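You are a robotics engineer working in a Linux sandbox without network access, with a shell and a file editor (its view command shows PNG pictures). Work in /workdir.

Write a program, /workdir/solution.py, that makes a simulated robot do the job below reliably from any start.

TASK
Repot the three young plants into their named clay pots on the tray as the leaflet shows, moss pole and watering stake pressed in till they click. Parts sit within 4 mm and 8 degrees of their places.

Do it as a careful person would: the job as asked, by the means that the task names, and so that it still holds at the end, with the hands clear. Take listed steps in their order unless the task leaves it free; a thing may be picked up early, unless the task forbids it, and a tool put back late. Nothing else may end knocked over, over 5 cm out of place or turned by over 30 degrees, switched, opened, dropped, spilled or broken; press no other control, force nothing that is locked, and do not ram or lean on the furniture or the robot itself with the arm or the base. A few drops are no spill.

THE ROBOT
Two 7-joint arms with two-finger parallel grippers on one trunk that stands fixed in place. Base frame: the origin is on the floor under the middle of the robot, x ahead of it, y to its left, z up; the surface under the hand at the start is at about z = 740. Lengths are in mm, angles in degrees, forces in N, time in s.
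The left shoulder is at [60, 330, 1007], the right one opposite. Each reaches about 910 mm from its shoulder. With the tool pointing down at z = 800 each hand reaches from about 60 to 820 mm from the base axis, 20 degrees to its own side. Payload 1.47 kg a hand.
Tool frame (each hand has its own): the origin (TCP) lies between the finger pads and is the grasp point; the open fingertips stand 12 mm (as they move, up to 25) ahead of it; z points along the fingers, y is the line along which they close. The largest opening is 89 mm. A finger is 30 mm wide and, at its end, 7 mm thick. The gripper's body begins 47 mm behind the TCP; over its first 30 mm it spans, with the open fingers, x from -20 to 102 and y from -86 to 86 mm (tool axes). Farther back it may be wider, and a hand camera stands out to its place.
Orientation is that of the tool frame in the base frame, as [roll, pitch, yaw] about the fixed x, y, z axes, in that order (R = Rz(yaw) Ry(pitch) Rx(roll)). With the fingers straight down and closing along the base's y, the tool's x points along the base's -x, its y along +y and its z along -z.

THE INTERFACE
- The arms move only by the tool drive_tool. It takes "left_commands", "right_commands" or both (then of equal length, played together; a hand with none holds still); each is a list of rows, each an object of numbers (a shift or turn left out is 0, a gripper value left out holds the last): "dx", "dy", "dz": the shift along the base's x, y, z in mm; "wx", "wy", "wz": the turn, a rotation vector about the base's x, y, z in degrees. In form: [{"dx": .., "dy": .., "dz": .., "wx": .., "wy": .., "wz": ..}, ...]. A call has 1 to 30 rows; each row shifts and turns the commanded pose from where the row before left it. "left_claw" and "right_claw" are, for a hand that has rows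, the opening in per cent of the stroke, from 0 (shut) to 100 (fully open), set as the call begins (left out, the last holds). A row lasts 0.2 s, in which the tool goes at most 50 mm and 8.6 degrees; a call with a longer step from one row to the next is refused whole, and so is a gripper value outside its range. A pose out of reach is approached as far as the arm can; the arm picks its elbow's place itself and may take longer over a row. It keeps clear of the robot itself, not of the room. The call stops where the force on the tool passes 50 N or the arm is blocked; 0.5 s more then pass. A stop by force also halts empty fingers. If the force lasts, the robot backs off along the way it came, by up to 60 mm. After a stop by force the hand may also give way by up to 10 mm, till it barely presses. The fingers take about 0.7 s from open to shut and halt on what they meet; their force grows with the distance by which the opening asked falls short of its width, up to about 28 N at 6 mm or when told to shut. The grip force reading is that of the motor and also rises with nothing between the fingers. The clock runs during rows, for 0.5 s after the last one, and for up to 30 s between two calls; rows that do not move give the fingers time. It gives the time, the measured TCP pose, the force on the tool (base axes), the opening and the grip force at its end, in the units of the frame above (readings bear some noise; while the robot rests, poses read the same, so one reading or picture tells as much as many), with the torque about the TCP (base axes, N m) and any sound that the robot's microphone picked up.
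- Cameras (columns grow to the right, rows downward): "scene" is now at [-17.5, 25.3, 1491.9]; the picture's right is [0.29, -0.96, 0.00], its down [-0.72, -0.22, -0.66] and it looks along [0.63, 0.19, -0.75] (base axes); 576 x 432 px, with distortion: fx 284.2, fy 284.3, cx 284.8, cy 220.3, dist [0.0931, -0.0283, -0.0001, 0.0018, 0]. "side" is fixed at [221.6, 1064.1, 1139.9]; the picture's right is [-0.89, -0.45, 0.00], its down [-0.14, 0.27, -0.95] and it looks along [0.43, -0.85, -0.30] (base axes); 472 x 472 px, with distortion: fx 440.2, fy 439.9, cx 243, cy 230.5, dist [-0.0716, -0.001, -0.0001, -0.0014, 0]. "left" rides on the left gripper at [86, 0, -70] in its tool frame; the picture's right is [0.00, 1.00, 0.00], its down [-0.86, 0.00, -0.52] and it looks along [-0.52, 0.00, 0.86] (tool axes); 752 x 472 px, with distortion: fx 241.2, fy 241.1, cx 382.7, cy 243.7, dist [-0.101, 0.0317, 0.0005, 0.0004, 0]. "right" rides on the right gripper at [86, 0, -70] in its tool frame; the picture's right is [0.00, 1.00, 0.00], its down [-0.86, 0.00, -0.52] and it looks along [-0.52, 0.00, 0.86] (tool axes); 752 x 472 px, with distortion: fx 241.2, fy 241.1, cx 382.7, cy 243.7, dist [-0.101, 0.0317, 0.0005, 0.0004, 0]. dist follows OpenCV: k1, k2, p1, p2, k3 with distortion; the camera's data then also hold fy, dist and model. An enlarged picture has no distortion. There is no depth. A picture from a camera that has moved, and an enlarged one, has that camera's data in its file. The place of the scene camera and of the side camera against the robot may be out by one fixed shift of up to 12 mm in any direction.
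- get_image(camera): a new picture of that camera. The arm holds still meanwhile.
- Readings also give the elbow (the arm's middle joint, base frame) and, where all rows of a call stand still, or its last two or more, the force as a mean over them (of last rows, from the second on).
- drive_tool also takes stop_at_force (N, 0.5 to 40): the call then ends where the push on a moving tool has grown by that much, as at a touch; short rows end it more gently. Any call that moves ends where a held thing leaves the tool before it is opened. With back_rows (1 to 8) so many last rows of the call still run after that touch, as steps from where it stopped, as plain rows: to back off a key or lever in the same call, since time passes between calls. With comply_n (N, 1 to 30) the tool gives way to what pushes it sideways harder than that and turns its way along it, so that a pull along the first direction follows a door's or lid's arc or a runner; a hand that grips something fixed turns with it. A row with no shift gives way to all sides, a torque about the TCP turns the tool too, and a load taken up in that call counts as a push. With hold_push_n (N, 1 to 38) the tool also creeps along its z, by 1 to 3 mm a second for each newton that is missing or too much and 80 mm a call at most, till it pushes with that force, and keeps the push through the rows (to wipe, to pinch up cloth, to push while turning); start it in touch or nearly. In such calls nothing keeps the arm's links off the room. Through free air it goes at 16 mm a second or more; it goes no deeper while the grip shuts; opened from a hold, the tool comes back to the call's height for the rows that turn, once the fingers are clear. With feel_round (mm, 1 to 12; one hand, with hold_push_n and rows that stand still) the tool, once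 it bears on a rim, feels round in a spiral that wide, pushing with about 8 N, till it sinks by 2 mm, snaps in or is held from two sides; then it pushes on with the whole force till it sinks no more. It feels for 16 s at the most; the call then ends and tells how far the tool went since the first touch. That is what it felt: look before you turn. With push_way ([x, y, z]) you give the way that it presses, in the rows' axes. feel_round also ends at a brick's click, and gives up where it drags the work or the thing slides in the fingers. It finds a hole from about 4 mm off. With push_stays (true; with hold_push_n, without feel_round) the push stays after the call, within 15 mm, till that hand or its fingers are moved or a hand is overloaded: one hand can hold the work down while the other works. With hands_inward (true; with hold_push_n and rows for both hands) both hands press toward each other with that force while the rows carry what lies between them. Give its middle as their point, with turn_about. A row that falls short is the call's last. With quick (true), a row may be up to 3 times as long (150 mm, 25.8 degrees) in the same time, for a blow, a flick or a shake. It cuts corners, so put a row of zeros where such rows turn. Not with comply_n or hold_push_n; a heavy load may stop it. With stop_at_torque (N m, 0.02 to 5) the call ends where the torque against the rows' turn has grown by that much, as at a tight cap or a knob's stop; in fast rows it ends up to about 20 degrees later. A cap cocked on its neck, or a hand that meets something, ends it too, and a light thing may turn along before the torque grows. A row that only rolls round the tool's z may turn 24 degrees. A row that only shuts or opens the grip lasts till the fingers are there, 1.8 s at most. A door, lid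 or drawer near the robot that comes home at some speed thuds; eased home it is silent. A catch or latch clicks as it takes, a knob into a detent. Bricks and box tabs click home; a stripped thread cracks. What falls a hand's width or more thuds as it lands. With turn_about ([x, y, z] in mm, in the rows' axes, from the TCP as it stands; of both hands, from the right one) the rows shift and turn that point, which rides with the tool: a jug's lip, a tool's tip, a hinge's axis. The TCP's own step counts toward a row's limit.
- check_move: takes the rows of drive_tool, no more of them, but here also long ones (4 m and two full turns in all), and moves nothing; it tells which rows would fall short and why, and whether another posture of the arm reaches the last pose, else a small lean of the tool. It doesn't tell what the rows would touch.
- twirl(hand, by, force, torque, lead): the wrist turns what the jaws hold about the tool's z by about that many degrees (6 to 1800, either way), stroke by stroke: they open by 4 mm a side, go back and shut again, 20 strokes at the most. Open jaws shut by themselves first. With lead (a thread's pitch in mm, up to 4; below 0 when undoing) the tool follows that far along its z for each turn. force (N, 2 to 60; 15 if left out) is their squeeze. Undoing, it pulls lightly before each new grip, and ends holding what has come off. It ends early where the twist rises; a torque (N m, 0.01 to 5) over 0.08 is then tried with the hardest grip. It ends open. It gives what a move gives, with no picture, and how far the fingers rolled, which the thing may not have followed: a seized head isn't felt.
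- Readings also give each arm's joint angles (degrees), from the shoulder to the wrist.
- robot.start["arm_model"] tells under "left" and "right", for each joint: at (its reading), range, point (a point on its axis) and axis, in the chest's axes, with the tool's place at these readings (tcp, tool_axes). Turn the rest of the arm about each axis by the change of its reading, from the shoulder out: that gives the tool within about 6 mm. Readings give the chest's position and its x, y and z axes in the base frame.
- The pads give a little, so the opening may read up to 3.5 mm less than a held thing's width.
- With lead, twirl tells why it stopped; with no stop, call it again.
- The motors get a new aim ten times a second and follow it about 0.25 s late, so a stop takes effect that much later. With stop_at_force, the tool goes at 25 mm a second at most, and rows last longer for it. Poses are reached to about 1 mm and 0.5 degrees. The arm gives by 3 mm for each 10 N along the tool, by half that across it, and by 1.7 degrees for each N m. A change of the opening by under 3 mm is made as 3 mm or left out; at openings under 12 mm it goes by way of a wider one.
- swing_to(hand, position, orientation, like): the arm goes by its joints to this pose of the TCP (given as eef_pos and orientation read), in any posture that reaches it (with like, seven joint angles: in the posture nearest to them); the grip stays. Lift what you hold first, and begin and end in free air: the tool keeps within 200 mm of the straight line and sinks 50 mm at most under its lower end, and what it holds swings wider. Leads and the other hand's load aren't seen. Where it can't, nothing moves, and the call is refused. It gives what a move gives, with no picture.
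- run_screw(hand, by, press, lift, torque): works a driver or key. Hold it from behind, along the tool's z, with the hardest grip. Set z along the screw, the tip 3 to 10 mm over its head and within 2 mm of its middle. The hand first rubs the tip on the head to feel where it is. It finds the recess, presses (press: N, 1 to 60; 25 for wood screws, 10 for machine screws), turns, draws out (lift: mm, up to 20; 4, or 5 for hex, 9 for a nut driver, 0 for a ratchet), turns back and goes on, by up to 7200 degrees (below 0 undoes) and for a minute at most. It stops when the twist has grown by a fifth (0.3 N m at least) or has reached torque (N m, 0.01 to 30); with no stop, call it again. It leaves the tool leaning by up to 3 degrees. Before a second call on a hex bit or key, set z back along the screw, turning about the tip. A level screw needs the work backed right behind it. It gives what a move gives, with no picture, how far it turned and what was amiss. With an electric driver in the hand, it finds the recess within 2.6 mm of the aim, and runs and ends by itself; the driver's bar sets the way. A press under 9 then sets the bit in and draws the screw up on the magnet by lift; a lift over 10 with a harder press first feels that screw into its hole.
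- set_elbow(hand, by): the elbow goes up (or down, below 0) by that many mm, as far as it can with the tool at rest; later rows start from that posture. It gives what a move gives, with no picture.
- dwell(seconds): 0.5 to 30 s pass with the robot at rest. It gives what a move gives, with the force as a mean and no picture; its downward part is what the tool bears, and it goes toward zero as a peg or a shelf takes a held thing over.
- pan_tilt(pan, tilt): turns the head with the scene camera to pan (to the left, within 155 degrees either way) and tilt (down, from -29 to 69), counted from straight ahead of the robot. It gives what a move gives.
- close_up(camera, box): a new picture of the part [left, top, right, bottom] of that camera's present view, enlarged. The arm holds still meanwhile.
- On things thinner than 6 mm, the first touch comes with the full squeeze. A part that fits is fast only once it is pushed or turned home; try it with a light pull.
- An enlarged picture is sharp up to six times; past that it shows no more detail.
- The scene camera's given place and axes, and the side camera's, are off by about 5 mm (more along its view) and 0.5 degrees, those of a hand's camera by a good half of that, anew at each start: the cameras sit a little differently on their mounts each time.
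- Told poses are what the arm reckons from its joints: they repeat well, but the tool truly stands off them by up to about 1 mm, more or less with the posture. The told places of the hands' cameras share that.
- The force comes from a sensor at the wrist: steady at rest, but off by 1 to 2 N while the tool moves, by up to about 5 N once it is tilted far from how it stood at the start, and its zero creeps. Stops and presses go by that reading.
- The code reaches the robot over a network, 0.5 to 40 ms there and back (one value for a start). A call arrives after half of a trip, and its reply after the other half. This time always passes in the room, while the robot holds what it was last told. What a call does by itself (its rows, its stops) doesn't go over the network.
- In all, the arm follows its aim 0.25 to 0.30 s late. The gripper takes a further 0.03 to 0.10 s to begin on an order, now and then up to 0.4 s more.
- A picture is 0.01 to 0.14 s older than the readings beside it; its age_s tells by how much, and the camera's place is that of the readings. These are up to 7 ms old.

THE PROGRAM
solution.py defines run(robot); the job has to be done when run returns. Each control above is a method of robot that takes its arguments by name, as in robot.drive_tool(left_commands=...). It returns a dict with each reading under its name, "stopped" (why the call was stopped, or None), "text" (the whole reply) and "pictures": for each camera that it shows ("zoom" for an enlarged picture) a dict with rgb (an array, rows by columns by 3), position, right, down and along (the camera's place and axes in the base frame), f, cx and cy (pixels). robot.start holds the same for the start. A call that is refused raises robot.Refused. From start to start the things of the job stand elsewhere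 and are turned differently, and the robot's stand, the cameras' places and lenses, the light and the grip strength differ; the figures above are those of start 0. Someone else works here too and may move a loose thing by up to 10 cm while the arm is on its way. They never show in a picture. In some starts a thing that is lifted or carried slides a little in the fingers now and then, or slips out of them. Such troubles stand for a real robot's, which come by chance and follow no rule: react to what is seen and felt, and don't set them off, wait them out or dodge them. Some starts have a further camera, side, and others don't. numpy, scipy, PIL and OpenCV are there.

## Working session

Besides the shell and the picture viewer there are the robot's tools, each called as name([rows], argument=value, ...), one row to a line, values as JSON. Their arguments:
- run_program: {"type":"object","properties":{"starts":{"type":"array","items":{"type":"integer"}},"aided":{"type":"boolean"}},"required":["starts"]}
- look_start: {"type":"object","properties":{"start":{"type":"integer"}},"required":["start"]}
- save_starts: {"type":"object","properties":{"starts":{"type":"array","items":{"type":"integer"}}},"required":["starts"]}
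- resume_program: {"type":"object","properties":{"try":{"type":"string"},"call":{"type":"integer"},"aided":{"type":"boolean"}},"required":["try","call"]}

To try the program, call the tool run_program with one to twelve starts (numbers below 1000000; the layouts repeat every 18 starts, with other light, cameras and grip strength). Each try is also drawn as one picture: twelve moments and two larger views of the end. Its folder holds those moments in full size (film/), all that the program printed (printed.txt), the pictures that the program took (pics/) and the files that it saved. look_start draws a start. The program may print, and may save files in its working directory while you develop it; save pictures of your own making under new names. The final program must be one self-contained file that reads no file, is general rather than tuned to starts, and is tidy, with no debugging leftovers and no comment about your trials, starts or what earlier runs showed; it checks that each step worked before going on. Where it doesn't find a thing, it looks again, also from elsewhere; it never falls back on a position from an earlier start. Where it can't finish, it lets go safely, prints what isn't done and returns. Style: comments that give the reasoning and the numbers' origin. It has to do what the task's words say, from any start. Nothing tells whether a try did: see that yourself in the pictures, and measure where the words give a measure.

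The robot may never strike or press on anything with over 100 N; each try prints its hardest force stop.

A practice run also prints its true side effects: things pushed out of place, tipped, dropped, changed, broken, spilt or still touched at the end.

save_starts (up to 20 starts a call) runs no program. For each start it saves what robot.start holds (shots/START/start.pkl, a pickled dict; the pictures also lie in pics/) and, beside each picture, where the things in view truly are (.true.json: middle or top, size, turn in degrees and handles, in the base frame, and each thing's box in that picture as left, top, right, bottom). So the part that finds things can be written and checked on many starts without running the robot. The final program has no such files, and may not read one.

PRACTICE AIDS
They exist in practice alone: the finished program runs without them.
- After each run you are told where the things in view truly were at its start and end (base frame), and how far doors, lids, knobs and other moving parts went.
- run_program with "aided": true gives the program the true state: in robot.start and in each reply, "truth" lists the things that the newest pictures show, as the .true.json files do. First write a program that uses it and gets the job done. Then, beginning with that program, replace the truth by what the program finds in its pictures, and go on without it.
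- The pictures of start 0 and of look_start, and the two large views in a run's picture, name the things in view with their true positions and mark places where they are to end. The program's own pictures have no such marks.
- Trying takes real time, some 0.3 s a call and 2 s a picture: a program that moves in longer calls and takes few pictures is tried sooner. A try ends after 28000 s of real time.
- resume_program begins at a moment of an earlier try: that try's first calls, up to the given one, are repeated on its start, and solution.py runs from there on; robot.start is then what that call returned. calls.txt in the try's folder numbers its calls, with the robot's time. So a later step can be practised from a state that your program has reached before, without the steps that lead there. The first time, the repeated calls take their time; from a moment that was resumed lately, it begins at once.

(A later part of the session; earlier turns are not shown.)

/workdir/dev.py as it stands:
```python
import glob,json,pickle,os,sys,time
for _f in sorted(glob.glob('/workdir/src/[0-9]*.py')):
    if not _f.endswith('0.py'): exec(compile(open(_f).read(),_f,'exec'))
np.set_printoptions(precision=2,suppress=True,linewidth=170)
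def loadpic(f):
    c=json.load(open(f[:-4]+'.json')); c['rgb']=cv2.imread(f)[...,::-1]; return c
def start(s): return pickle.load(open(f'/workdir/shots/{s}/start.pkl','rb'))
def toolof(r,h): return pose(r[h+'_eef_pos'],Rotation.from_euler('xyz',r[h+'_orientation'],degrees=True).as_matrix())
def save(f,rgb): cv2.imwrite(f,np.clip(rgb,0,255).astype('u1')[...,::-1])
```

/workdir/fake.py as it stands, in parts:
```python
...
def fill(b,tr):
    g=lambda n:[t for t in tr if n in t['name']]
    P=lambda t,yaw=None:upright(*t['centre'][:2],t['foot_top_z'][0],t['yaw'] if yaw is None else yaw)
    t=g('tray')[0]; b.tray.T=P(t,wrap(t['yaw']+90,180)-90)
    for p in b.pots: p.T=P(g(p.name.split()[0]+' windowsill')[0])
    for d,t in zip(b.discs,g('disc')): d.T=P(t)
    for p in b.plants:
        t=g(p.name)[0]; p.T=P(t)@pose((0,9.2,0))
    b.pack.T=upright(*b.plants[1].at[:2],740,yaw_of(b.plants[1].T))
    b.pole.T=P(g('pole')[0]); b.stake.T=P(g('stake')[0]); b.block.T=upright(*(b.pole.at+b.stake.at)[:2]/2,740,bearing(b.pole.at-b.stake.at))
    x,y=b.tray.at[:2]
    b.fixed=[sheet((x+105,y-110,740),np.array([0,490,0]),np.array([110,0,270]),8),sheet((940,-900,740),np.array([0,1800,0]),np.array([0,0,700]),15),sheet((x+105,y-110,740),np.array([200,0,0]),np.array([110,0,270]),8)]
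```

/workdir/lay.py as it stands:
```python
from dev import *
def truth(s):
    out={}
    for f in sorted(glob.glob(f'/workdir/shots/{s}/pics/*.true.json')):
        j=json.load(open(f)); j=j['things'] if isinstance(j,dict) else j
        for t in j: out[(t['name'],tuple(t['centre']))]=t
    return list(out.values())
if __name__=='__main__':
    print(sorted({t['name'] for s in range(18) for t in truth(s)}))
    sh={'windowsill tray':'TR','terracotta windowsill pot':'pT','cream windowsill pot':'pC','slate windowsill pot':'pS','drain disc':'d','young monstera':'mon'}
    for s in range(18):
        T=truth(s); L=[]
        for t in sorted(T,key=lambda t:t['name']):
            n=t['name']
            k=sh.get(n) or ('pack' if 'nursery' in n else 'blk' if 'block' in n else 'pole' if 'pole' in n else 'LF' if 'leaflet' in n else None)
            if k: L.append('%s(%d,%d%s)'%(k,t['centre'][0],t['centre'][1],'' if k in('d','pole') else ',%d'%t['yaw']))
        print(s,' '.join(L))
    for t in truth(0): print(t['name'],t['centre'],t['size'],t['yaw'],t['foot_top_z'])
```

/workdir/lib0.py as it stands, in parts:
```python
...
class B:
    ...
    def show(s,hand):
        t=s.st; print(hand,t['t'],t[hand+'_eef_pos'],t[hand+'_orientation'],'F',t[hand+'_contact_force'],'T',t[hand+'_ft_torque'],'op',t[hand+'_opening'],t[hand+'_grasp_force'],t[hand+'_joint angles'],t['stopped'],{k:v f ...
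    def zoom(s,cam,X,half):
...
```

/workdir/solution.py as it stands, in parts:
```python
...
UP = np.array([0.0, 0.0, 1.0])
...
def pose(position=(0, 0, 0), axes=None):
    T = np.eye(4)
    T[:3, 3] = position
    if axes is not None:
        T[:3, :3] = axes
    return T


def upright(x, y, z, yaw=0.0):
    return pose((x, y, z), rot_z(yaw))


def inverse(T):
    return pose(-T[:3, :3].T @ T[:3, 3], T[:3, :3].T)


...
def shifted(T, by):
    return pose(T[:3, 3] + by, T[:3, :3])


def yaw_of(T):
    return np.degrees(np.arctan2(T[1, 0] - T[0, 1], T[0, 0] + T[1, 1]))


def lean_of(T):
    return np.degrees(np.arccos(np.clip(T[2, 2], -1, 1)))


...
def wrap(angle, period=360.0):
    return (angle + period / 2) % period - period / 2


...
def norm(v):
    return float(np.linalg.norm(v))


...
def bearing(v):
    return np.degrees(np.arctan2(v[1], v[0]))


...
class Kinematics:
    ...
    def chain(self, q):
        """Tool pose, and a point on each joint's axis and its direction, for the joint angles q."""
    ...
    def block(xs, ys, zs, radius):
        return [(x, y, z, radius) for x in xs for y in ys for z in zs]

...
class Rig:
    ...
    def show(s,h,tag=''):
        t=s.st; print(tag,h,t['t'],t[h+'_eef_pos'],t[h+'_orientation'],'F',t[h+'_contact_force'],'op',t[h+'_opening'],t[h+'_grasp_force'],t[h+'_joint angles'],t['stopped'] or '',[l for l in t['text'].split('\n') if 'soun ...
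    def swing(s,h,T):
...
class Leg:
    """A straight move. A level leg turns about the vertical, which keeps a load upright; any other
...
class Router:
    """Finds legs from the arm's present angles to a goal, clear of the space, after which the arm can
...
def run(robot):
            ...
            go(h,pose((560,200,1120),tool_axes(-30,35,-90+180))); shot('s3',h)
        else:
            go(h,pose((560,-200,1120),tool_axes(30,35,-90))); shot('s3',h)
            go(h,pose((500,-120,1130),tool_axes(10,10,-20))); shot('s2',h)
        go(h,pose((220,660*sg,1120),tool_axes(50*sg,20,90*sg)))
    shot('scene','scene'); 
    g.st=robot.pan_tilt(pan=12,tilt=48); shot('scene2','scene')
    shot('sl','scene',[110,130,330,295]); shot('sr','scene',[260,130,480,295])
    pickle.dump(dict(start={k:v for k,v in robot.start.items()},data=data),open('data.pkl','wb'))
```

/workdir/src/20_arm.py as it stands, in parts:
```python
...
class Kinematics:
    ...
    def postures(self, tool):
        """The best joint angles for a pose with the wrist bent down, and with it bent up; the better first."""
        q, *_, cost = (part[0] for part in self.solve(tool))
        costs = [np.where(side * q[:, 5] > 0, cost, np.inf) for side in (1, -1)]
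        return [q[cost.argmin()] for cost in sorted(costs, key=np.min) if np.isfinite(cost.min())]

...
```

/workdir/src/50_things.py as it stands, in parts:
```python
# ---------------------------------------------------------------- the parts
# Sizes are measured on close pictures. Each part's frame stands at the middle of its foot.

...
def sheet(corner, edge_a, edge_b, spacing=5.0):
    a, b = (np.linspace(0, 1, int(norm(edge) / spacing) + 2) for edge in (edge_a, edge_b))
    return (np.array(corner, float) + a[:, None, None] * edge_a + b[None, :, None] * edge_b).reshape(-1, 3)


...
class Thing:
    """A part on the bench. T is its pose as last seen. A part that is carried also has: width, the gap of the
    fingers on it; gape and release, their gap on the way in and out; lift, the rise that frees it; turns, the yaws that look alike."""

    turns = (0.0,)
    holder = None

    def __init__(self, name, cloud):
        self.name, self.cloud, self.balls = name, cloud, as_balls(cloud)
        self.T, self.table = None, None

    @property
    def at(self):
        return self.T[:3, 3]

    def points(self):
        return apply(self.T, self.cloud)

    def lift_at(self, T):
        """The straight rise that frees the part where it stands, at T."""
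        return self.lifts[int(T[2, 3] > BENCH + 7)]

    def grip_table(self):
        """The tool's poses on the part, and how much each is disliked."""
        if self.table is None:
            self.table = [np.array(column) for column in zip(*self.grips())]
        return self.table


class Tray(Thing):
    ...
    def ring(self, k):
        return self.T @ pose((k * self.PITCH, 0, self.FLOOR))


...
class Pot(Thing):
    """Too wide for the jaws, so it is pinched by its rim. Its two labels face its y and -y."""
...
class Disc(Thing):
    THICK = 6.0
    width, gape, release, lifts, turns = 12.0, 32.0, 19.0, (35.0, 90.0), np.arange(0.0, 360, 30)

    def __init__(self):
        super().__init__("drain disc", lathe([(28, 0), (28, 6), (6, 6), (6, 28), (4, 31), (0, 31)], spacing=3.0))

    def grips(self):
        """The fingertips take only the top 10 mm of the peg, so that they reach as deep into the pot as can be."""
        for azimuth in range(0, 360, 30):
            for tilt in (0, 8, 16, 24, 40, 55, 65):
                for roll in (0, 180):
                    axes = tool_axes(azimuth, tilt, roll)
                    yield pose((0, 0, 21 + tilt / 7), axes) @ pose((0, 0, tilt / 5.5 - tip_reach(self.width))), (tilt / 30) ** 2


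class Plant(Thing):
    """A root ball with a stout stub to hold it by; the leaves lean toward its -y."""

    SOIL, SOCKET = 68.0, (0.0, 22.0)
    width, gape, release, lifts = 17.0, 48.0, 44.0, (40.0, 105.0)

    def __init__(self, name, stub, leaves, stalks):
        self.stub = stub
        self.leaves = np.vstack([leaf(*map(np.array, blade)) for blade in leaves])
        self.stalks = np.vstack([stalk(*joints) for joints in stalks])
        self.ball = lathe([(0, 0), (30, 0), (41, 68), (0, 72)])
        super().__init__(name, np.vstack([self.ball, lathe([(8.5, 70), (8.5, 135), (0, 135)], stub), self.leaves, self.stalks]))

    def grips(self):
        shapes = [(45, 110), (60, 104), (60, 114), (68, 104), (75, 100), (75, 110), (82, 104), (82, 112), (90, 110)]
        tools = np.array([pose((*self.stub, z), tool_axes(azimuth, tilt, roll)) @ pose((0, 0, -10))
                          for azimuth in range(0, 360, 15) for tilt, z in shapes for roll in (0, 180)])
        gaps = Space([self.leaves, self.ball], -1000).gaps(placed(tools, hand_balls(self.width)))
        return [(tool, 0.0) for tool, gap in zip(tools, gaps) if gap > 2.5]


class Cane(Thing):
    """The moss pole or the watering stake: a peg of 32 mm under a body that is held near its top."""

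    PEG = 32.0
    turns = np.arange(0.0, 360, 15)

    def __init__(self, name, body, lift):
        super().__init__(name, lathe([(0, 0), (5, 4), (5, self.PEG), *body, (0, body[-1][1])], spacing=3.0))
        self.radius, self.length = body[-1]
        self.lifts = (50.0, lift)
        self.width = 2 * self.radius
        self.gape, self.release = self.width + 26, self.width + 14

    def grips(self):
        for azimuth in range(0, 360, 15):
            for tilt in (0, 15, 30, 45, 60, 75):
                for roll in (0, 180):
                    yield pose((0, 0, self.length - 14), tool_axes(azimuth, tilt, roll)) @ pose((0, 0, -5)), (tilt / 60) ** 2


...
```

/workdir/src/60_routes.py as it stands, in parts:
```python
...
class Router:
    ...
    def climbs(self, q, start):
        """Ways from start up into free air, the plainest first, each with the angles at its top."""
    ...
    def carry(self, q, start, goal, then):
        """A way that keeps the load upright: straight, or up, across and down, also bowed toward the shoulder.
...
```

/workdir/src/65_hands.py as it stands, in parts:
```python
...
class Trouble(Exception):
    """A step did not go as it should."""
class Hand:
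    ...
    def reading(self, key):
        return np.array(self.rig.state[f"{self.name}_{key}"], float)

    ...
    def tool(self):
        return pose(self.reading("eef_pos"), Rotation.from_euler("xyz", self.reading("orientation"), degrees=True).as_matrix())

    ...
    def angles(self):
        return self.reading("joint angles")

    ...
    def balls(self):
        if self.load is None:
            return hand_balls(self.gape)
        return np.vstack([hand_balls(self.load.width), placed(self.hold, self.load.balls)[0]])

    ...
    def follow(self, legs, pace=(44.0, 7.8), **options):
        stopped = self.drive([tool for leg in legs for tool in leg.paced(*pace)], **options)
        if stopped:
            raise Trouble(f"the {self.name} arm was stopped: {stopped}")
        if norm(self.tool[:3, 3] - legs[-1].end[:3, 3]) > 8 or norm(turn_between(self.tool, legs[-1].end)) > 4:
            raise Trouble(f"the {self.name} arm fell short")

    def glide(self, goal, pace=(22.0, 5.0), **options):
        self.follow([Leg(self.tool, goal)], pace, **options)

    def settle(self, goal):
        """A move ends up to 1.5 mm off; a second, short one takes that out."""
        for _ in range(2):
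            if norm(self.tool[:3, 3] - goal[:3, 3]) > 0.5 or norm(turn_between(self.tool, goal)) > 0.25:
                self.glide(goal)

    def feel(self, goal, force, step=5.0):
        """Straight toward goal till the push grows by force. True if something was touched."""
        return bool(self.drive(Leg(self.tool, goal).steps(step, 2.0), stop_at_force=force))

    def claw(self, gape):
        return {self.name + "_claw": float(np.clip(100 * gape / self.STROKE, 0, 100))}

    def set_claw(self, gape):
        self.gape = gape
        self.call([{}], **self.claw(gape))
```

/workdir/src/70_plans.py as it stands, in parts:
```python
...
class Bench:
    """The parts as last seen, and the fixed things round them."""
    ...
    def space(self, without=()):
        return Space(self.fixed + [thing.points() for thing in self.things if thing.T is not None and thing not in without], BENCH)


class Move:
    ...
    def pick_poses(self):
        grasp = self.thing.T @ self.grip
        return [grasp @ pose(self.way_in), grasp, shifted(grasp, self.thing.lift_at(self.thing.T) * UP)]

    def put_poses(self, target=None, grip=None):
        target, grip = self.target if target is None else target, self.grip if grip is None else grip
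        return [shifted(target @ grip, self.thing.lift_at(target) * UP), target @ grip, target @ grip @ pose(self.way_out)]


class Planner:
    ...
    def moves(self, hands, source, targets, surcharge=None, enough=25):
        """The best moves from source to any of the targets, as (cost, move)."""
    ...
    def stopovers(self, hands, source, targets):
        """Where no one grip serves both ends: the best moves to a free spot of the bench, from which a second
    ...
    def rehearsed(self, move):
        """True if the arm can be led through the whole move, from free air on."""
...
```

```bash
cd /workdir && cat > src/80_job.py <<'EOF'


# ---------------------------------------------------------------- the job

class Job:
    def __init__(self, robot):
        self.robot, self.state = robot, robot.start
        self.hands = [Hand(self, "left", 1), Hand(self, "right", -1)]
        self.bench = Bench()
        self.eyes = Eyes(self)

    def router(self, hand):
        return Router(hand.kinematics, self.bench.space(without=[hand.load]), hand.balls())

    def rise(self, hand):
        legs, _ = next(self.router(hand).climbs(hand.angles, hand.tool), (None, None))
        if legs is None:
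            raise Trouble(f"no free way up for the {hand.name} hand")
        if legs:
            hand.follow(legs)

    def swing(self, hand, angles):
        self.rise(hand)
        hand.swing(angles)

    def park(self, hand):
        if norm(hand.tool[:3, 3] - hand.rest[:3, 3]) > 20:
            self.swing(hand, hand.kinematics.postures(hand.rest)[0])

    def plan(self, thing, place):
        planner = Planner(self.bench, thing)
        hands = [(hand, 0.5 * (norm(hand.tool[:3, 3] - hand.rest[:3, 3]) < 20)) for hand in self.hands]
        targets = [place @ upright(0, 0, thing.drop, turn) for turn in thing.turns]
        for cost, move in planner.moves(hands, thing.T, targets)[:8]:
            if planner.rehearsed(move):
                return move, True
        for cost, move in planner.stopovers(hands, thing.T, targets):
            move.target = shifted(move.target, 0 * UP)
            if planner.rehearsed(move):
                return move, False
        raise Trouble(f"no grip found for the {thing.name}")

    def pick(self, move):
        hand, thing = move.hand, move.thing
        for other in self.hands:
            if other is not hand:
                self.park(other)
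        top, legs, _ = move.descent
        self.swing(hand, top)
        hand.gape = thing.gape
        hand.follow(legs, **hand.claw(thing.gape))
        self.eyes.before_pick(hand, thing)
        entry, grasp, lifted = move.pick_poses()
        hand.glide(Leg(entry, grasp).at([0.55])[0])
        if hand.feel(grasp, 5.0):
            raise Trouble(f"the fingers met something on their way to the {thing.name}")
        hand.settle(grasp)
        hand.set_claw(0)
        if not thing.width - 4.5 < hand.opening < thing.width + 14:
            raise Trouble(f"the fingers did not close on the {thing.name}")
        hand.load, hand.hold = thing, inverse(hand.tool) @ thing.T
        self.eyes.gripped(hand)
        if hand.feel(shifted(hand.tool, 20 * UP), 14.0):
            raise Trouble(f"the {thing.name} sticks")
        hand.glide(lifted)
        self.eyes.lifted(hand)

    def put(self, move, final):
        hand, thing = move.hand, move.thing
        above, seat, out = move.put_poses(grip=inverse(hand.hold))
        legs = self.router(hand).carry(hand.angles, hand.tool, above, [seat])
        if legs is None:
            raise Trouble(f"no free way to carry the {thing.name}")
        hand.follow(legs, (32.0, 7.0))
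        self.eyes.before_put(hand, move, final)
        above, seat, out = move.put_poses(grip=inverse(hand.hold))
        near = shifted(seat, thing.guarded * UP)
        hand.glide(near)
        hand.settle(near)
        self.eyes.near_put(hand)
        if isinstance(thing, Cane) and final:
            self.press(hand, seat)
        elif thing.drop and final:
            hand.feel(seat, 3.0)
        else:
            hand.feel(shifted(seat, -4 * UP), 5.0, 3.0)
        self.eyes.seated(hand, seat)
        hand.load = None
        hand.set_claw(thing.release)
        if final:
            thing.T = shifted(thing.T, -thing.drop * UP)
        out = hand.tool @ pose(move.way_out)
        hand.feel(Leg(hand.tool, out).at([0.3])[0], 6.0)
        hand.glide(out)
        self.eyes.after_put(hand, thing)

    def press(self, hand, seat):
        hand.feel(shifted(seat, -6 * UP), 3.0, 3.0)
        for force in (6, 8, 10, 10):
            self.eyes.seated(hand, seat)
            hand.feel(shifted(hand.tool, (seat[2, 3] - 12 - hand.tool[2, 3]) * UP), force, 2.0)

    def bring(self, thing, place):
        for _ in range(2):
            move, final = self.plan(thing, place)
            self.pick(move)
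            self.put(move, final)
            if final:
                return

    def work(self):
        bench = self.bench
        self.eyes.survey()
        for k, pot in enumerate(bench.pots):
            self.bring(pot, bench.tray.ring(k - 1))
        for disc, pot in zip(sorted(bench.discs, key=lambda disc: -disc.at[1]), bench.pots):
            self.bring(disc, upright(*pot.at + Pot.FLOOR * UP, yaw_of(bench.tray.T)))
        for k in (2, 1, 0):
            self.bring(bench.plants[k], upright(*bench.pots[k].at + (Pot.FLOOR + Disc.THICK) * UP, yaw_of(bench.tray.T) + 110 * (k == 2)))
        for cane, plant in ((bench.pole, bench.plants[0]), (bench.stake, bench.plants[2])):
            self.bring(cane, plant.T @ pose((*Plant.SOCKET, Plant.SOIL + 4 - Cane.PEG)))
        for hand in self.hands:
            self.park(hand)
EOF
cat >> src/65_hands.py <<'EOF'

    def swing(self, angles):
        goal = self.kinematics.chain(angles)[0]
        orientation = Rotation.from_matrix(goal[:3, :3]).as_euler("xyz", degrees=True)
        self.rig.state = self.rig.robot.swing_to(hand=self.name, position=goal[:3, 3].tolist(),
                                                 orientation=orientation.tolist(), like=np.array(angles).tolist())
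        if self.rig.state["stopped"]:
            raise Trouble(f"the {self.name} arm was stopped: {self.rig.state['stopped']}")
EOF
python3 - <<'EOF'
p='src/50_things.py'; s=open(p).read()
s=s.replace("    holder = None\n","    drop, guarded = 0.0, 16.0\n")
s=s.replace("    THICK = 6.0\n","    THICK = 6.0\n    drop = 20.0\n")
s=s.replace("    SOIL, SOCKET = 68.0, (0.0, 22.0)\n","    SOIL, SOCKET = 68.0, (0.0, 22.0)\n    guarded = 36.0\n")
s=s.replace("    PEG = 32.0\n","    PEG = 32.0\n    guarded = 44.0\n")
open(p,'w').write(s)
EOF
cat > truth_tail.py <<'EOF'

import pickle, time, traceback
def fill(b,tr):
    g=lambda n:[t for t in tr if n in t['name']]
    P=lambda t,yaw=None:upright(*t['centre'][:2],t['foot_top_z'][0],t['yaw'] if yaw is None else yaw)
    t=g('tray')[0]; b.tray.T=P(t,wrap(t['yaw']+90,180)-90)
    for p in b.pots: p.T=P(g(p.name.split()[0]+' windowsill')[0])
    for d,t in zip(b.discs,g('disc')): d.T=P(t)
    for p in b.plants: p.T=P(g(p.name)[0])@pose((0,9.2,0))
    b.pack.T=upright(*b.plants[1].at[:2],740,yaw_of(b.plants[1].T))
    b.pole.T=P(g('pole')[0]); b.stake.T=P(g('stake')[0]); b.block.T=upright(*(b.pole.at+b.stake.at)[:2]/2,740,bearing(b.pole.at-b.stake.at))
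    x,y=b.tray.at[:2]
    b.fixed=[sheet((x+105,y-110,740),np.array([0,490,0]),np.array([110,0,270]),8),sheet((940,-900,740),np.array([0,1800,0]),np.array([0,0,700]),15),sheet((x+105,y-110,740),np.array([200,0,0]),np.array([110,0,270]),8)]
LOG=[]; OUT=open('log.txt','w')
def say(*a): print(*a,file=OUT,flush=True)
class Eyes:
    def __init__(s,job): s.job=job
    def shot(s,tag,cam,thing=None,box=None):
        j=s.job; r=j.robot.get_image(camera=cam) if box is None else j.robot.close_up(camera=cam,box=box)
        LOG.append(dict(tag=tag,cam=cam,thing=thing and j.bench.things.index(thing),pic=list(r['pictures'].values())[0],truth=r.get('truth'),state={k:v for k,v in j.state.items() if k not in('pictures','truth')},belief=[t.T for t in j.bench.things],load=[(h.load and j.bench.things.index(h.load),h.hold,h.gape) for h in j.hands]))
        return r['truth']
    def true_pose(s,tr,thing):
        c=[t for t in tr if all(w in t['name'] for w in thing.name.split())]
        if not c: say('   not in truth'); return None
        t=min(c,key=lambda t:norm(np.array(t['centre'][:2])-thing.at[:2]))
        T=upright(*t['centre'][:2],t['foot_top_z'][0],t['yaw'])@pose((0,9.2*isinstance(thing,Plant),0))
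        say('   truth',thing.name,t['centre'],t['size'],'yaw',t['yaw'],'tilt',t['tilt'],t['foot_top_z'],'| belief',thing.at.round(1),round(yaw_of(thing.T),1),'diff',(T[:3,3]-thing.at).round(1))
        return T
    def read(s,hand,tag):
        st=s.job.state; say(tag,hand.name,'t',st['t'],hand.tool[:3,3].round(1),'F',hand.reading('contact_force'),'M',hand.reading('ft_torque'),'op',hand.opening,hand.reading('grasp_force'),hand.angles.round(),st['stopped'] or '',[l for l in st['text'].split('\n') if any(w in l for w in('sound','heard','click','thud'))] or '')
    def survey(s):
        j=s.job; tr={}
        for h in j.hands: h.glide(shifted(h.tool,(-20,0,1132-h.tool[2,3])),(40,7))
        for h in j.hands: h.swing(h.kinematics.postures(h.rest)[0]); s.read(h,'rest')
        j.state=j.robot.pan_tilt(pan=12,tilt=48)
        fill(j.bench,s.shot('scene','scene'))
    def before_pick(s,hand,thing):
        s.read(hand,'--- entry '+thing.name); T=s.true_pose(s.shot('entry',hand.name,thing),thing)
        if T is not None and norm(T[:3,3]-thing.at)>1.5: thing.T=upright(*T[:3,3],yaw_of(thing.T))
    def gripped(s,hand):
        g=inverse(hand.hold); s.read(hand,'gripped az %d tilt %d camup %d'%(bearing(g[:3,2]),180-lean_of(g),g[2,0]>0))
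    def lifted(s,hand): s.read(hand,'lifted'); s.true_pose(s.shot('lifted',hand.name,hand.load),hand.load)
    def before_put(s,hand,move,final):
        s.read(hand,'above'); s.true_pose(s.shot('above',hand.name,hand.load),hand.load)
        if isinstance(hand.load,(Plant,Cane)): s.shot('above','scene',hand.load,[190,110,390,260])
    def near_put(s,hand): s.read(hand,'near')
    def seated(s,hand,seat): s.read(hand,'seated %s'%(hand.tool[:3,3]-seat[:3,3]).round(1))
    def after_put(s,hand,thing):
        s.read(hand,'out'); T=s.true_pose(s.shot('out',hand.name,thing),thing)
        if T is not None: thing.T=T
def run(robot):
    job=Job(robot)
    try: job.work()
    except Exception: traceback.print_exc(file=OUT); print(traceback.format_exc()[-600:])
    pickle.dump(dict(start=robot.start,data=LOG),open('data.pkl','wb')); OUT.close()
EOF
cat > build.sh <<'EOF'
#!/bin/bash
cd /workdir; cat $(ls src/[0-9]*.py | grep -v '0\.py$') "$@" > solution.py; python3 -m py_compile solution.py; wc -l solution.py
EOF
chmod +x build.sh; ./build.sh truth_tail.py
```

```text
1253 solution.py
```

run_program(starts=[0], aided=true)

```text
start 0: the program ran to its end; ended at 11 s after 6 calls; force stops 0; side effects: none; picture: runs/009_start0/film.png
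truly, at the start (base frame, mm): windowsill tray middle [724.0, 231.0, 750.0], turned -90.0 degrees; terracotta windowsill pot middle [717.0, 583.0, 790.0], turned 16.0 degrees; drain disc middle [582.0, 313.0, 755.0], turned 23.0 degrees; young monstera middle [790.0, -140.0, 861.0], turned -15.0 degrees; cream windowsill pot middle [384.0, 504.0, 790.0], turned -98.0 degrees; drain disc middle [602.0, 227.0, 755.0], turned -93.0 degrees; young money tree middle [679.0, -112.0, 856.0], turned -15.0 degrees; slate windowsill pot middle [430.0, 219.0, 790.0], turned -81.0 degrees; drain disc middle [600.0, 78.0, 755.0], turned -71.0 degrees; young elephant ear middle [568.0, -81.0, 872.0], turned -15.0 degrees; moss pole middle [502.0, 93.0, 857.0], turned -94.0 degrees; watering stake middle [442.0, 97.0, 808.0], turned -94.0 degrees; cane block middle [472.0, 95.0, 759.0], turned -94.0 degrees; nursery pack middle [681.0, -102.0, 777.0], turned -105.0 degrees; cedar slat middle [525.0, -415.0, 750.0], turned -88.0 degrees; cedar slat middle [577.0, -419.0, 750.0], turned -91.0 degrees
truly, at the end (base frame, mm): windowsill tray middle [724.0, 231.0, 750.0], turned -90.0 degrees; terracotta windowsill pot middle [717.0, 583.0, 790.0], turned 16.0 degrees; drain disc middle [582.0, 313.0, 755.0], turned 23.0 degrees; young monstera middle [790.0, -140.0, 861.0], turned -15.0 degrees; cream windowsill pot middle [384.0, 504.0, 790.0], turned -98.0 degrees; drain disc middle [602.0, 227.0, 755.0], turned -93.0 degrees; young money tree middle [679.0, -112.0, 856.0], turned -15.0 degrees; slate windowsill pot middle [430.0, 219.0, 790.0], turned -81.0 degrees; drain disc middle [600.0, 78.0, 755.0], turned -71.0 degrees; young elephant ear middle [568.0, -81.0,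 872.0], turned -15.0 degrees; moss pole middle [502.0, 93.0, 857.0], turned -94.0 degrees; watering stake middle [442.0, 97.0, 808.0], turned -94.0 degrees
line 1251, in run
    try: job.work()
         ~~~~~~~~^^
  File "solution.py", line 1190, in work
    self.bring(pot, bench.tray.ring(k - 1))
    ~~~~~~~~~~^^^^^^^^^^^^^^^^^^^^^^^^^^^^^
  File "solution.py", line 1181, in bring
    self.pick(move)
    ~~~~~~~~~^^^^^^
  File "solution.py", line 1124, in pick
    self.swing(hand, top)
    ~~~~~~~~~~^^^^^^^^^^^
  File "solution.py", line 1098, in swing
    self.rise(hand)
    ~~~~~~~~~^^^^^^
  File "solution.py", line 1093, in rise
    raise Trouble(f"no free way up for the {hand.name} hand")
<run_path>.Trouble: no free way up for the left hand
```

```bash
cd /workdir && ls && wc -l src/*.py truth_tail.py fake.py dev.py && cat build.sh && cat src/10_geometry.py src/20_arm.py
```

```text
__pycache__
a.png
b.png
ba.py
build.sh
c.png
cal.pkl
calfit.py
carve.py
carved.pkl
collect_tail.py
d.png
dev.py
fake.py
grip.py
kin0.py
lay.py
lib0.py
m0.png
m1.png
m2.png
mont.py
o1
o2
old_routes.py
pics
prof.py
rect.py
rectv.py
runs
shots
showc.py
solution.py
src
start0
summ.py
t1.py
t2.py
t3.py
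t4.py
t5.py
t6.py
t7.py
t8.py
t9.py
t_kin.py
tile.py
truth_tail.py
   89 src/10_geometry.py
  176 src/20_arm.py
   39 src/30_motion0.py
   62 src/40_camera.py
  131 src/45_fit.py
  200 src/50_things.py
  162 src/60_routes.py
   90 src/65_hands.py
  165 src/70_plans.py
  123 src/80_job.py
   55 truth_tail.py
   33 fake.py
    9 dev.py
 1334 total
#!/bin/bash
cd /workdir; cat $(ls src/[0-9]*.py | grep -v '0\.py$') "$@" > solution.py; python3 -m py_compile solution.py; wc -l solution.py
from functools import lru_cache

import cv2
import numpy as np
from scipy import ndimage
from scipy.optimize import least_squares
from scipy.spatial import cKDTree
from scipy.spatial.transform import Rotation

UP = np.array([0.0, 0.0, 1.0])


# ---------------------------------------------------------------- poses (4 x 4, mm)

def rot(axis, degrees):
    return Rotation.from_rotvec(np.radians(degrees) * np.asarray(axis, float)).as_matrix()


def rot_z(degrees):
    c, s = np.cos(np.radians(degrees)), np.sin(np.radians(degrees))
    return np.array([[c, -s, 0], [s, c, 0], [0, 0, 1.0]])


def pose(position=(0, 0, 0), axes=None):
    T = np.eye(4)
    T[:3, 3] = position
    if axes is not None:
        T[:3, :3] = axes
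    return T


def upright(x, y, z, yaw=0.0):
    return pose((x, y, z), rot_z(yaw))


def inverse(T):
    return pose(-T[:3, :3].T @ T[:3, 3], T[:3, :3].T)


def apply(T, points):
    return np.asarray(points, float) @ T[:3, :3].T + T[:3, 3]


def shifted(T, by):
    return pose(T[:3, 3] + by, T[:3, :3])


def yaw_of(T):
    return np.degrees(np.arctan2(T[1, 0] - T[0, 1], T[0, 0] + T[1, 1]))


def lean_of(T):
    return np.degrees(np.arccos(np.clip(T[2, 2], -1, 1)))


def turn_between(A, B):
    """Rotation vector (degrees, base axes) that takes the axes of A to those of B."""
    return Rotation.from_matrix(B[:3, :3] @ A[:3, :3].T).as_rotvec(degrees=True)


def wrap(angle, period=360.0):
    return (angle + period / 2) % period - period / 2


def unit(v):
    return v / np.maximum(np.linalg.norm(v, axis=-1, keepdims=True), 1e-12)


def norm(v):
    return float(np.linalg.norm(v))


def heading(degrees):
    return np.array([np.cos(np.radians(degrees)), np.sin(np.radians(degrees)), 0.0])


def bearing(v):
    return np.degrees(np.arctan2(v[1], v[0]))


def tool_axes(azimuth, tilt, roll=0.0):
    """Fingers leaning by tilt from straight down toward azimuth. At roll 0 they close level
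    and the camera is on the near, lower side; at roll 180 it is on top."""
    return rot_z(azimuth) @ rot((0, 1, 0), -tilt) @ rot_z(roll) @ np.diag([-1.0, 1.0, -1.0])


def ring(radius, z=0.0, count=48, centre=(0, 0)):
    a = np.arange(count) * 2 * np.pi / count
    return np.c_[centre[0] + radius * np.cos(a), centre[1] + radius * np.sin(a), np.full(count, float(z))]


# ---------------------------------------------------------------- arm kinematics

class Kinematics:
    """Closed-form inverse kinematics from robot.start["arm_model"]. With all readings at zero the
    arm stands straight up, its joints alternately along z and y, so five lengths describe it."""

    def __init__(self, model, chest):
        turn, shift = np.eye(3), np.zeros(3)
        points, axes = [], []
        for point, axis, reading in zip(np.array(model["point"]), unit(np.array(model["axis"])), model["at"]):
            points.append(turn @ point + shift)
            axes.append(turn @ axis)
            back = rot(axis, -reading)
            shift, turn = shift + turn @ (point - back @ point), turn @ back
        tcp = turn @ model["tcp"] + shift
        self.sign = np.round(np.sum(axes, axis=1))
        self.shoulder = points[0] + chest
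        self.upper, self.fore, self.hand = ((b - a) * (1, 0, 1) for a, b in
                                            ((points[0], points[3]), (points[3], points[5]), (points[5], tcp)))
        self.flange = np.round(turn @ np.array(model["tool_axes"]).T)
        self.limits = np.array(model["range"], float)
        self.stretch = norm(self.upper) + norm(self.fore)

    def solve(self, tools, step=4.0):
        """All postures for n tool poses, with the last joint sampled every step degrees.
        Gives joint angles, elbows, wrists and forearm axes [n, m, .] and a cost [n, m], inf if unusable."""
        tools = np.asarray(tools).reshape(-1, 4, 4)
        last = np.radians(np.arange(-168.0, 168.1, step))
        c, s = np.cos(last)[None, :, None], np.sin(last)[None, :, None]
        plain = tools[:, :3, :3] @ self.flange.T
        x7, y7, z6 = (plain[:, None, :, k] for k in range(3))
        x6, y6 = c * x7 - s * y7, s * x7 + c * y7
        wrist = tools[:, None, :3, 3] - self.hand[0] * x6 - self.hand[2] * z6
        span = np.linalg.norm(wrist - self.shoulder, axis=-1)
        line = (wrist - self.shoulder) / span[..., None]
        a, b = norm(self.upper), norm(self.fore)
        bend = np.arccos(np.clip((span ** 2 - a * a - b * b) / (2 * a * b), -1, 1))
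        upper_angle, fore_angle = (np.arctan2(v[0], v[2]) for v in (self.upper, self.fore))
        q4 = bend + upper_angle - fore_angle
        # Angles in the plane of the arm, from the upper arm's axis: the line to the wrist, then the forearm's axis.
        line_angle = upper_angle + np.arctan2(b * np.sin(bend), a + b * np.cos(bend))
        cone = q4 - line_angle
        # The forearm's axis lies on a cone round that line and has to be square to joint 6: two swivels do that.
        along = np.sum(y6 * line, axis=-1)
        e1 = unit(y6 - along[..., None] * line)
        e2 = np.cross(line, e1)
        swivel = -along / np.maximum(np.tan(cone) * np.sqrt(np.maximum(1 - along ** 2, 0)), 1e-9)
        usable = (np.abs(swivel) <= 1) & (span < self.stretch) & (cone < np.pi / 2)
        swivel = np.clip(swivel, -1, 1)[..., None]
        results = []
        for branch in (1, -1):
            inward = swivel * e1 + branch * np.sqrt(1 - swivel ** 2) * e2
            y3 = np.cross(line, inward)
            cl, sl = np.cos(line_angle)[..., None], np.sin(line_angle)[..., None]
            z3, x3 = cl * line - sl * inward, sl * line + cl * inward
            z5 = np.cos(cone)[..., None] * line + np.sin(cone)[..., None] * inward
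            x5, x4 = np.cross(y6, z5), np.cross(y3, z5)
            q5 = np.arctan2(np.sum(x5 * y3, -1), np.sum(x5 * x4, -1))
            q6 = np.arctan2(np.sum(z6 * x5, -1), np.sum(z6 * z5, -1))
            for lean in (1, -1):
                q1 = np.arctan2(lean * z3[..., 1], lean * z3[..., 0])
                q2 = lean * np.arccos(np.clip(z3[..., 2], -1, 1))
                q3 = np.arctan2(lean * y3[..., 2], -lean * x3[..., 2])
                q = np.degrees(np.stack([q1, q2, q3, q4, q5, q6, last + 0 * q1], -1)) * self.sign
                elbow = self.shoulder + self.upper[0] * x3 + self.upper[2] * z3
                margin = np.minimum(q - self.limits[:, 0], self.limits[:, 1] - q).min(-1)
                # Elbow up (its plane near upright), joints off their stops, and some reach in hand.
                level = unit(np.cross(UP, line))
                swung = np.degrees(np.arccos(np.clip(np.sum(y3 * level, -1), -1, 1)))
                spare = self.stretch - span
                cost = ((swung / 40) ** 2 + (np.maximum(35 - margin, 0) / 15) ** 2
                        + (np.maximum(45 - spare, 0) / 22) ** 2 + (q[..., 0] / 200) ** 2)
                good = usable & (margin > 8) & (spare > 4) & (swung < 85)
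                results.append((q, elbow, wrist, z5, np.where(good, cost, np.inf)))
        return [np.concatenate(part, axis=1) for part in zip(*results)]

    def best(self, tools, step=4.0):
        """The most comfortable posture for each tool pose: (angles, elbow, wrist, forearm axis, cost)."""
        parts = self.solve(tools, step)
        pick = np.argmin(parts[-1], axis=1)
        return [part[np.arange(len(pick)), pick] for part in parts]

    def postures(self, tool):
        """The best joint angles for a pose with the wrist bent down, and with it bent up; the better first."""
        q, *_, cost = (part[0] for part in self.solve(tool))
        costs = [np.where(side * q[:, 5] > 0, cost, np.inf) for side in (1, -1)]
        return [q[cost.argmin()] for cost in sorted(costs, key=np.min) if np.isfinite(cost.min())]

    def chain(self, q):
        """Tool pose, and a point on each joint's axis and its direction, for the joint angles q."""
        turn, axes = np.eye(3), []
        for k, angle in enumerate(np.radians(q) * self.sign):
            c, s = np.cos(angle), np.sin(angle)
            axes.append(turn[:, 1 if k % 2 else 2])
            turn = turn @ (np.array([[c, 0, s], [0, 1, 0], [-s, 0, c]]) if k % 2 else
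                           np.array([[c, -s, 0], [s, c, 0], [0, 0, 1]]))
            if k == 2:
                elbow = self.shoulder + turn @ self.upper
            elif k == 3:
                wrist = elbow + turn @ self.fore
            elif k == 5:
                tcp = wrist + turn @ self.hand
        points = np.array([self.shoulder] * 3 + [elbow, wrist, wrist, tcp])
        return pose(tcp, turn @ self.flange), points, np.array(axes)

    def follow(self, q, tools):
        """Leads the arm from the angles q through closely spaced poses by least joint motion, keeping off the
        stops, as the robot does. Gives angles, elbows, wrists and forearm axes, or None if it can't follow."""
        q, trail = np.array(q, float), []
        for target in tools:
            before = q
            for _ in range(8):
                T, points, axes = self.chain(q)
                skew = target[:3, :3] @ T[:3, :3].T
                error = np.r_[(target[:3, 3] - T[:3, 3]) / 300, (skew - skew.T)[(2, 0, 1), (1, 2, 0)] / 2]
                if norm(error) < 0.002:
                    break
                lever = (T[:3, 3] - points) / 300
                swept = axes[:, (1, 2, 0)] * lever[:, (2, 0, 1)] - axes[:, (2, 0, 1)] * lever[:, (1, 2, 0)]
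                slope = np.c_[swept, axes].T * self.sign
                solver = slope.T @ np.linalg.inv(slope @ slope.T + 1e-4 * np.eye(6))
                away = 0.15 * (np.maximum(self.limits[:, 0] + 20 - q, 0) - np.maximum(q + 20 - self.limits[:, 1], 0))
                q = q + np.degrees(solver @ error) + away - solver @ (slope @ away)
            else:
                return None
            if np.abs(q - before).max() > 30 or np.any(q < self.limits[:, 0] - 1) or np.any(q > self.limits[:, 1] + 1):
                return None
            trail.append((q, points[3], points[4], axes[4]))
        return [np.array(part) for part in zip(*trail)]


# ---------------------------------------------------------------- the hand's shape

def tip_reach(opening):
    """How far the fingertips stand ahead of the TCP: the linkage swings them from 24.5 (shut) to 12 (open)."""
    return 24.5 - 12.5 * (max(opening - 12.0, 0.0) / 76.8) ** 2


@lru_cache(maxsize=None)
def hand_balls(opening):
    """The gripper as balls (x, y, z, radius) in the tool frame, measured on pictures of it."""
    half, tip = opening / 2, tip_reach(opening)

    def block(xs, ys, zs, radius):
        return [(x, y, z, radius) for x in xs for y in ys for z in zs]

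    def rod(start, end, radius, count):
        return [(*point, radius) for point in np.linspace(start, end, count)]

    share = np.clip((opening - 10) / 79, 0, 1)
    knuckle, corner = (half + 12, tip - 47), (51.5 + 28.5 * share ** 0.8, -45.5 - 25.5 * share)
    bend = (half + 27, tip - 63)
    side = (block(np.linspace(-11.5, 11.5, 5), [half + 3.5], tip - np.linspace(3.5, 38, 7), 3.5)
            + block((-4, 4), [half + 10], tip - np.linspace(14, 38, 5), 4)
            + [ball for x in (-7, 7) for ball in rod((x, *knuckle), (x, 10 + 0.55 * half, -50), 8, 4)]
            + rod((0, *knuckle), (0, *bend), 7.5, 3) + rod((0, *bend), (0, *corner), 7, 4)
            + rod((0, *corner), (0, 48, corner[1] - 14), 7, 4)
            + block((-14, 15), (0, 14, 28, 41), [-57], 10) + block([0], (0, 14, 27), [-73], 26)
            + block((-16, 17), [39], (-75, -95, -115), 13) + block([0], (0, 21), [-103], 32)
            + block([0], (0, 14), [-135], 38) + block((-47, -38), [8], (-95, -113), 13)
            + block((83, 99), [7], (-78, -90), 12) + rod((40, 0, -124), (80, 0, -96), 8, 5)
            + rod((0, 0, -165), (0, 0, -250), 42, 4) + [(0, 46, -171, 12)])
    side = np.array(side)
    return np.vstack([side, side[side[:, 1] > 0] * (1, -1, 1, 1)])


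def arm_balls(tools, elbows, wrists, forearms):
    """Wrist and forearm as balls [n, m, 4]. The forearm leaves the wrist along its axis, then bends to the elbow."""
    neck = tools[:, :3, 3] - 235 * tools[:, :3, 2]
    bend = wrists - 150 * forearms
    parts = [(a + share * (b - a), radius) for a, b, radius, shares in
             ((neck, wrists, 52, (0.5, 1)), (wrists, bend, 55, (0.33, 0.67, 1)), (bend, elbows, 62, (0.25, 0.5, 0.75, 1)))
             for share in shares]
    return np.stack([np.c_[centre, np.full(len(centre), radius)] for centre, radius in parts], 1)
```

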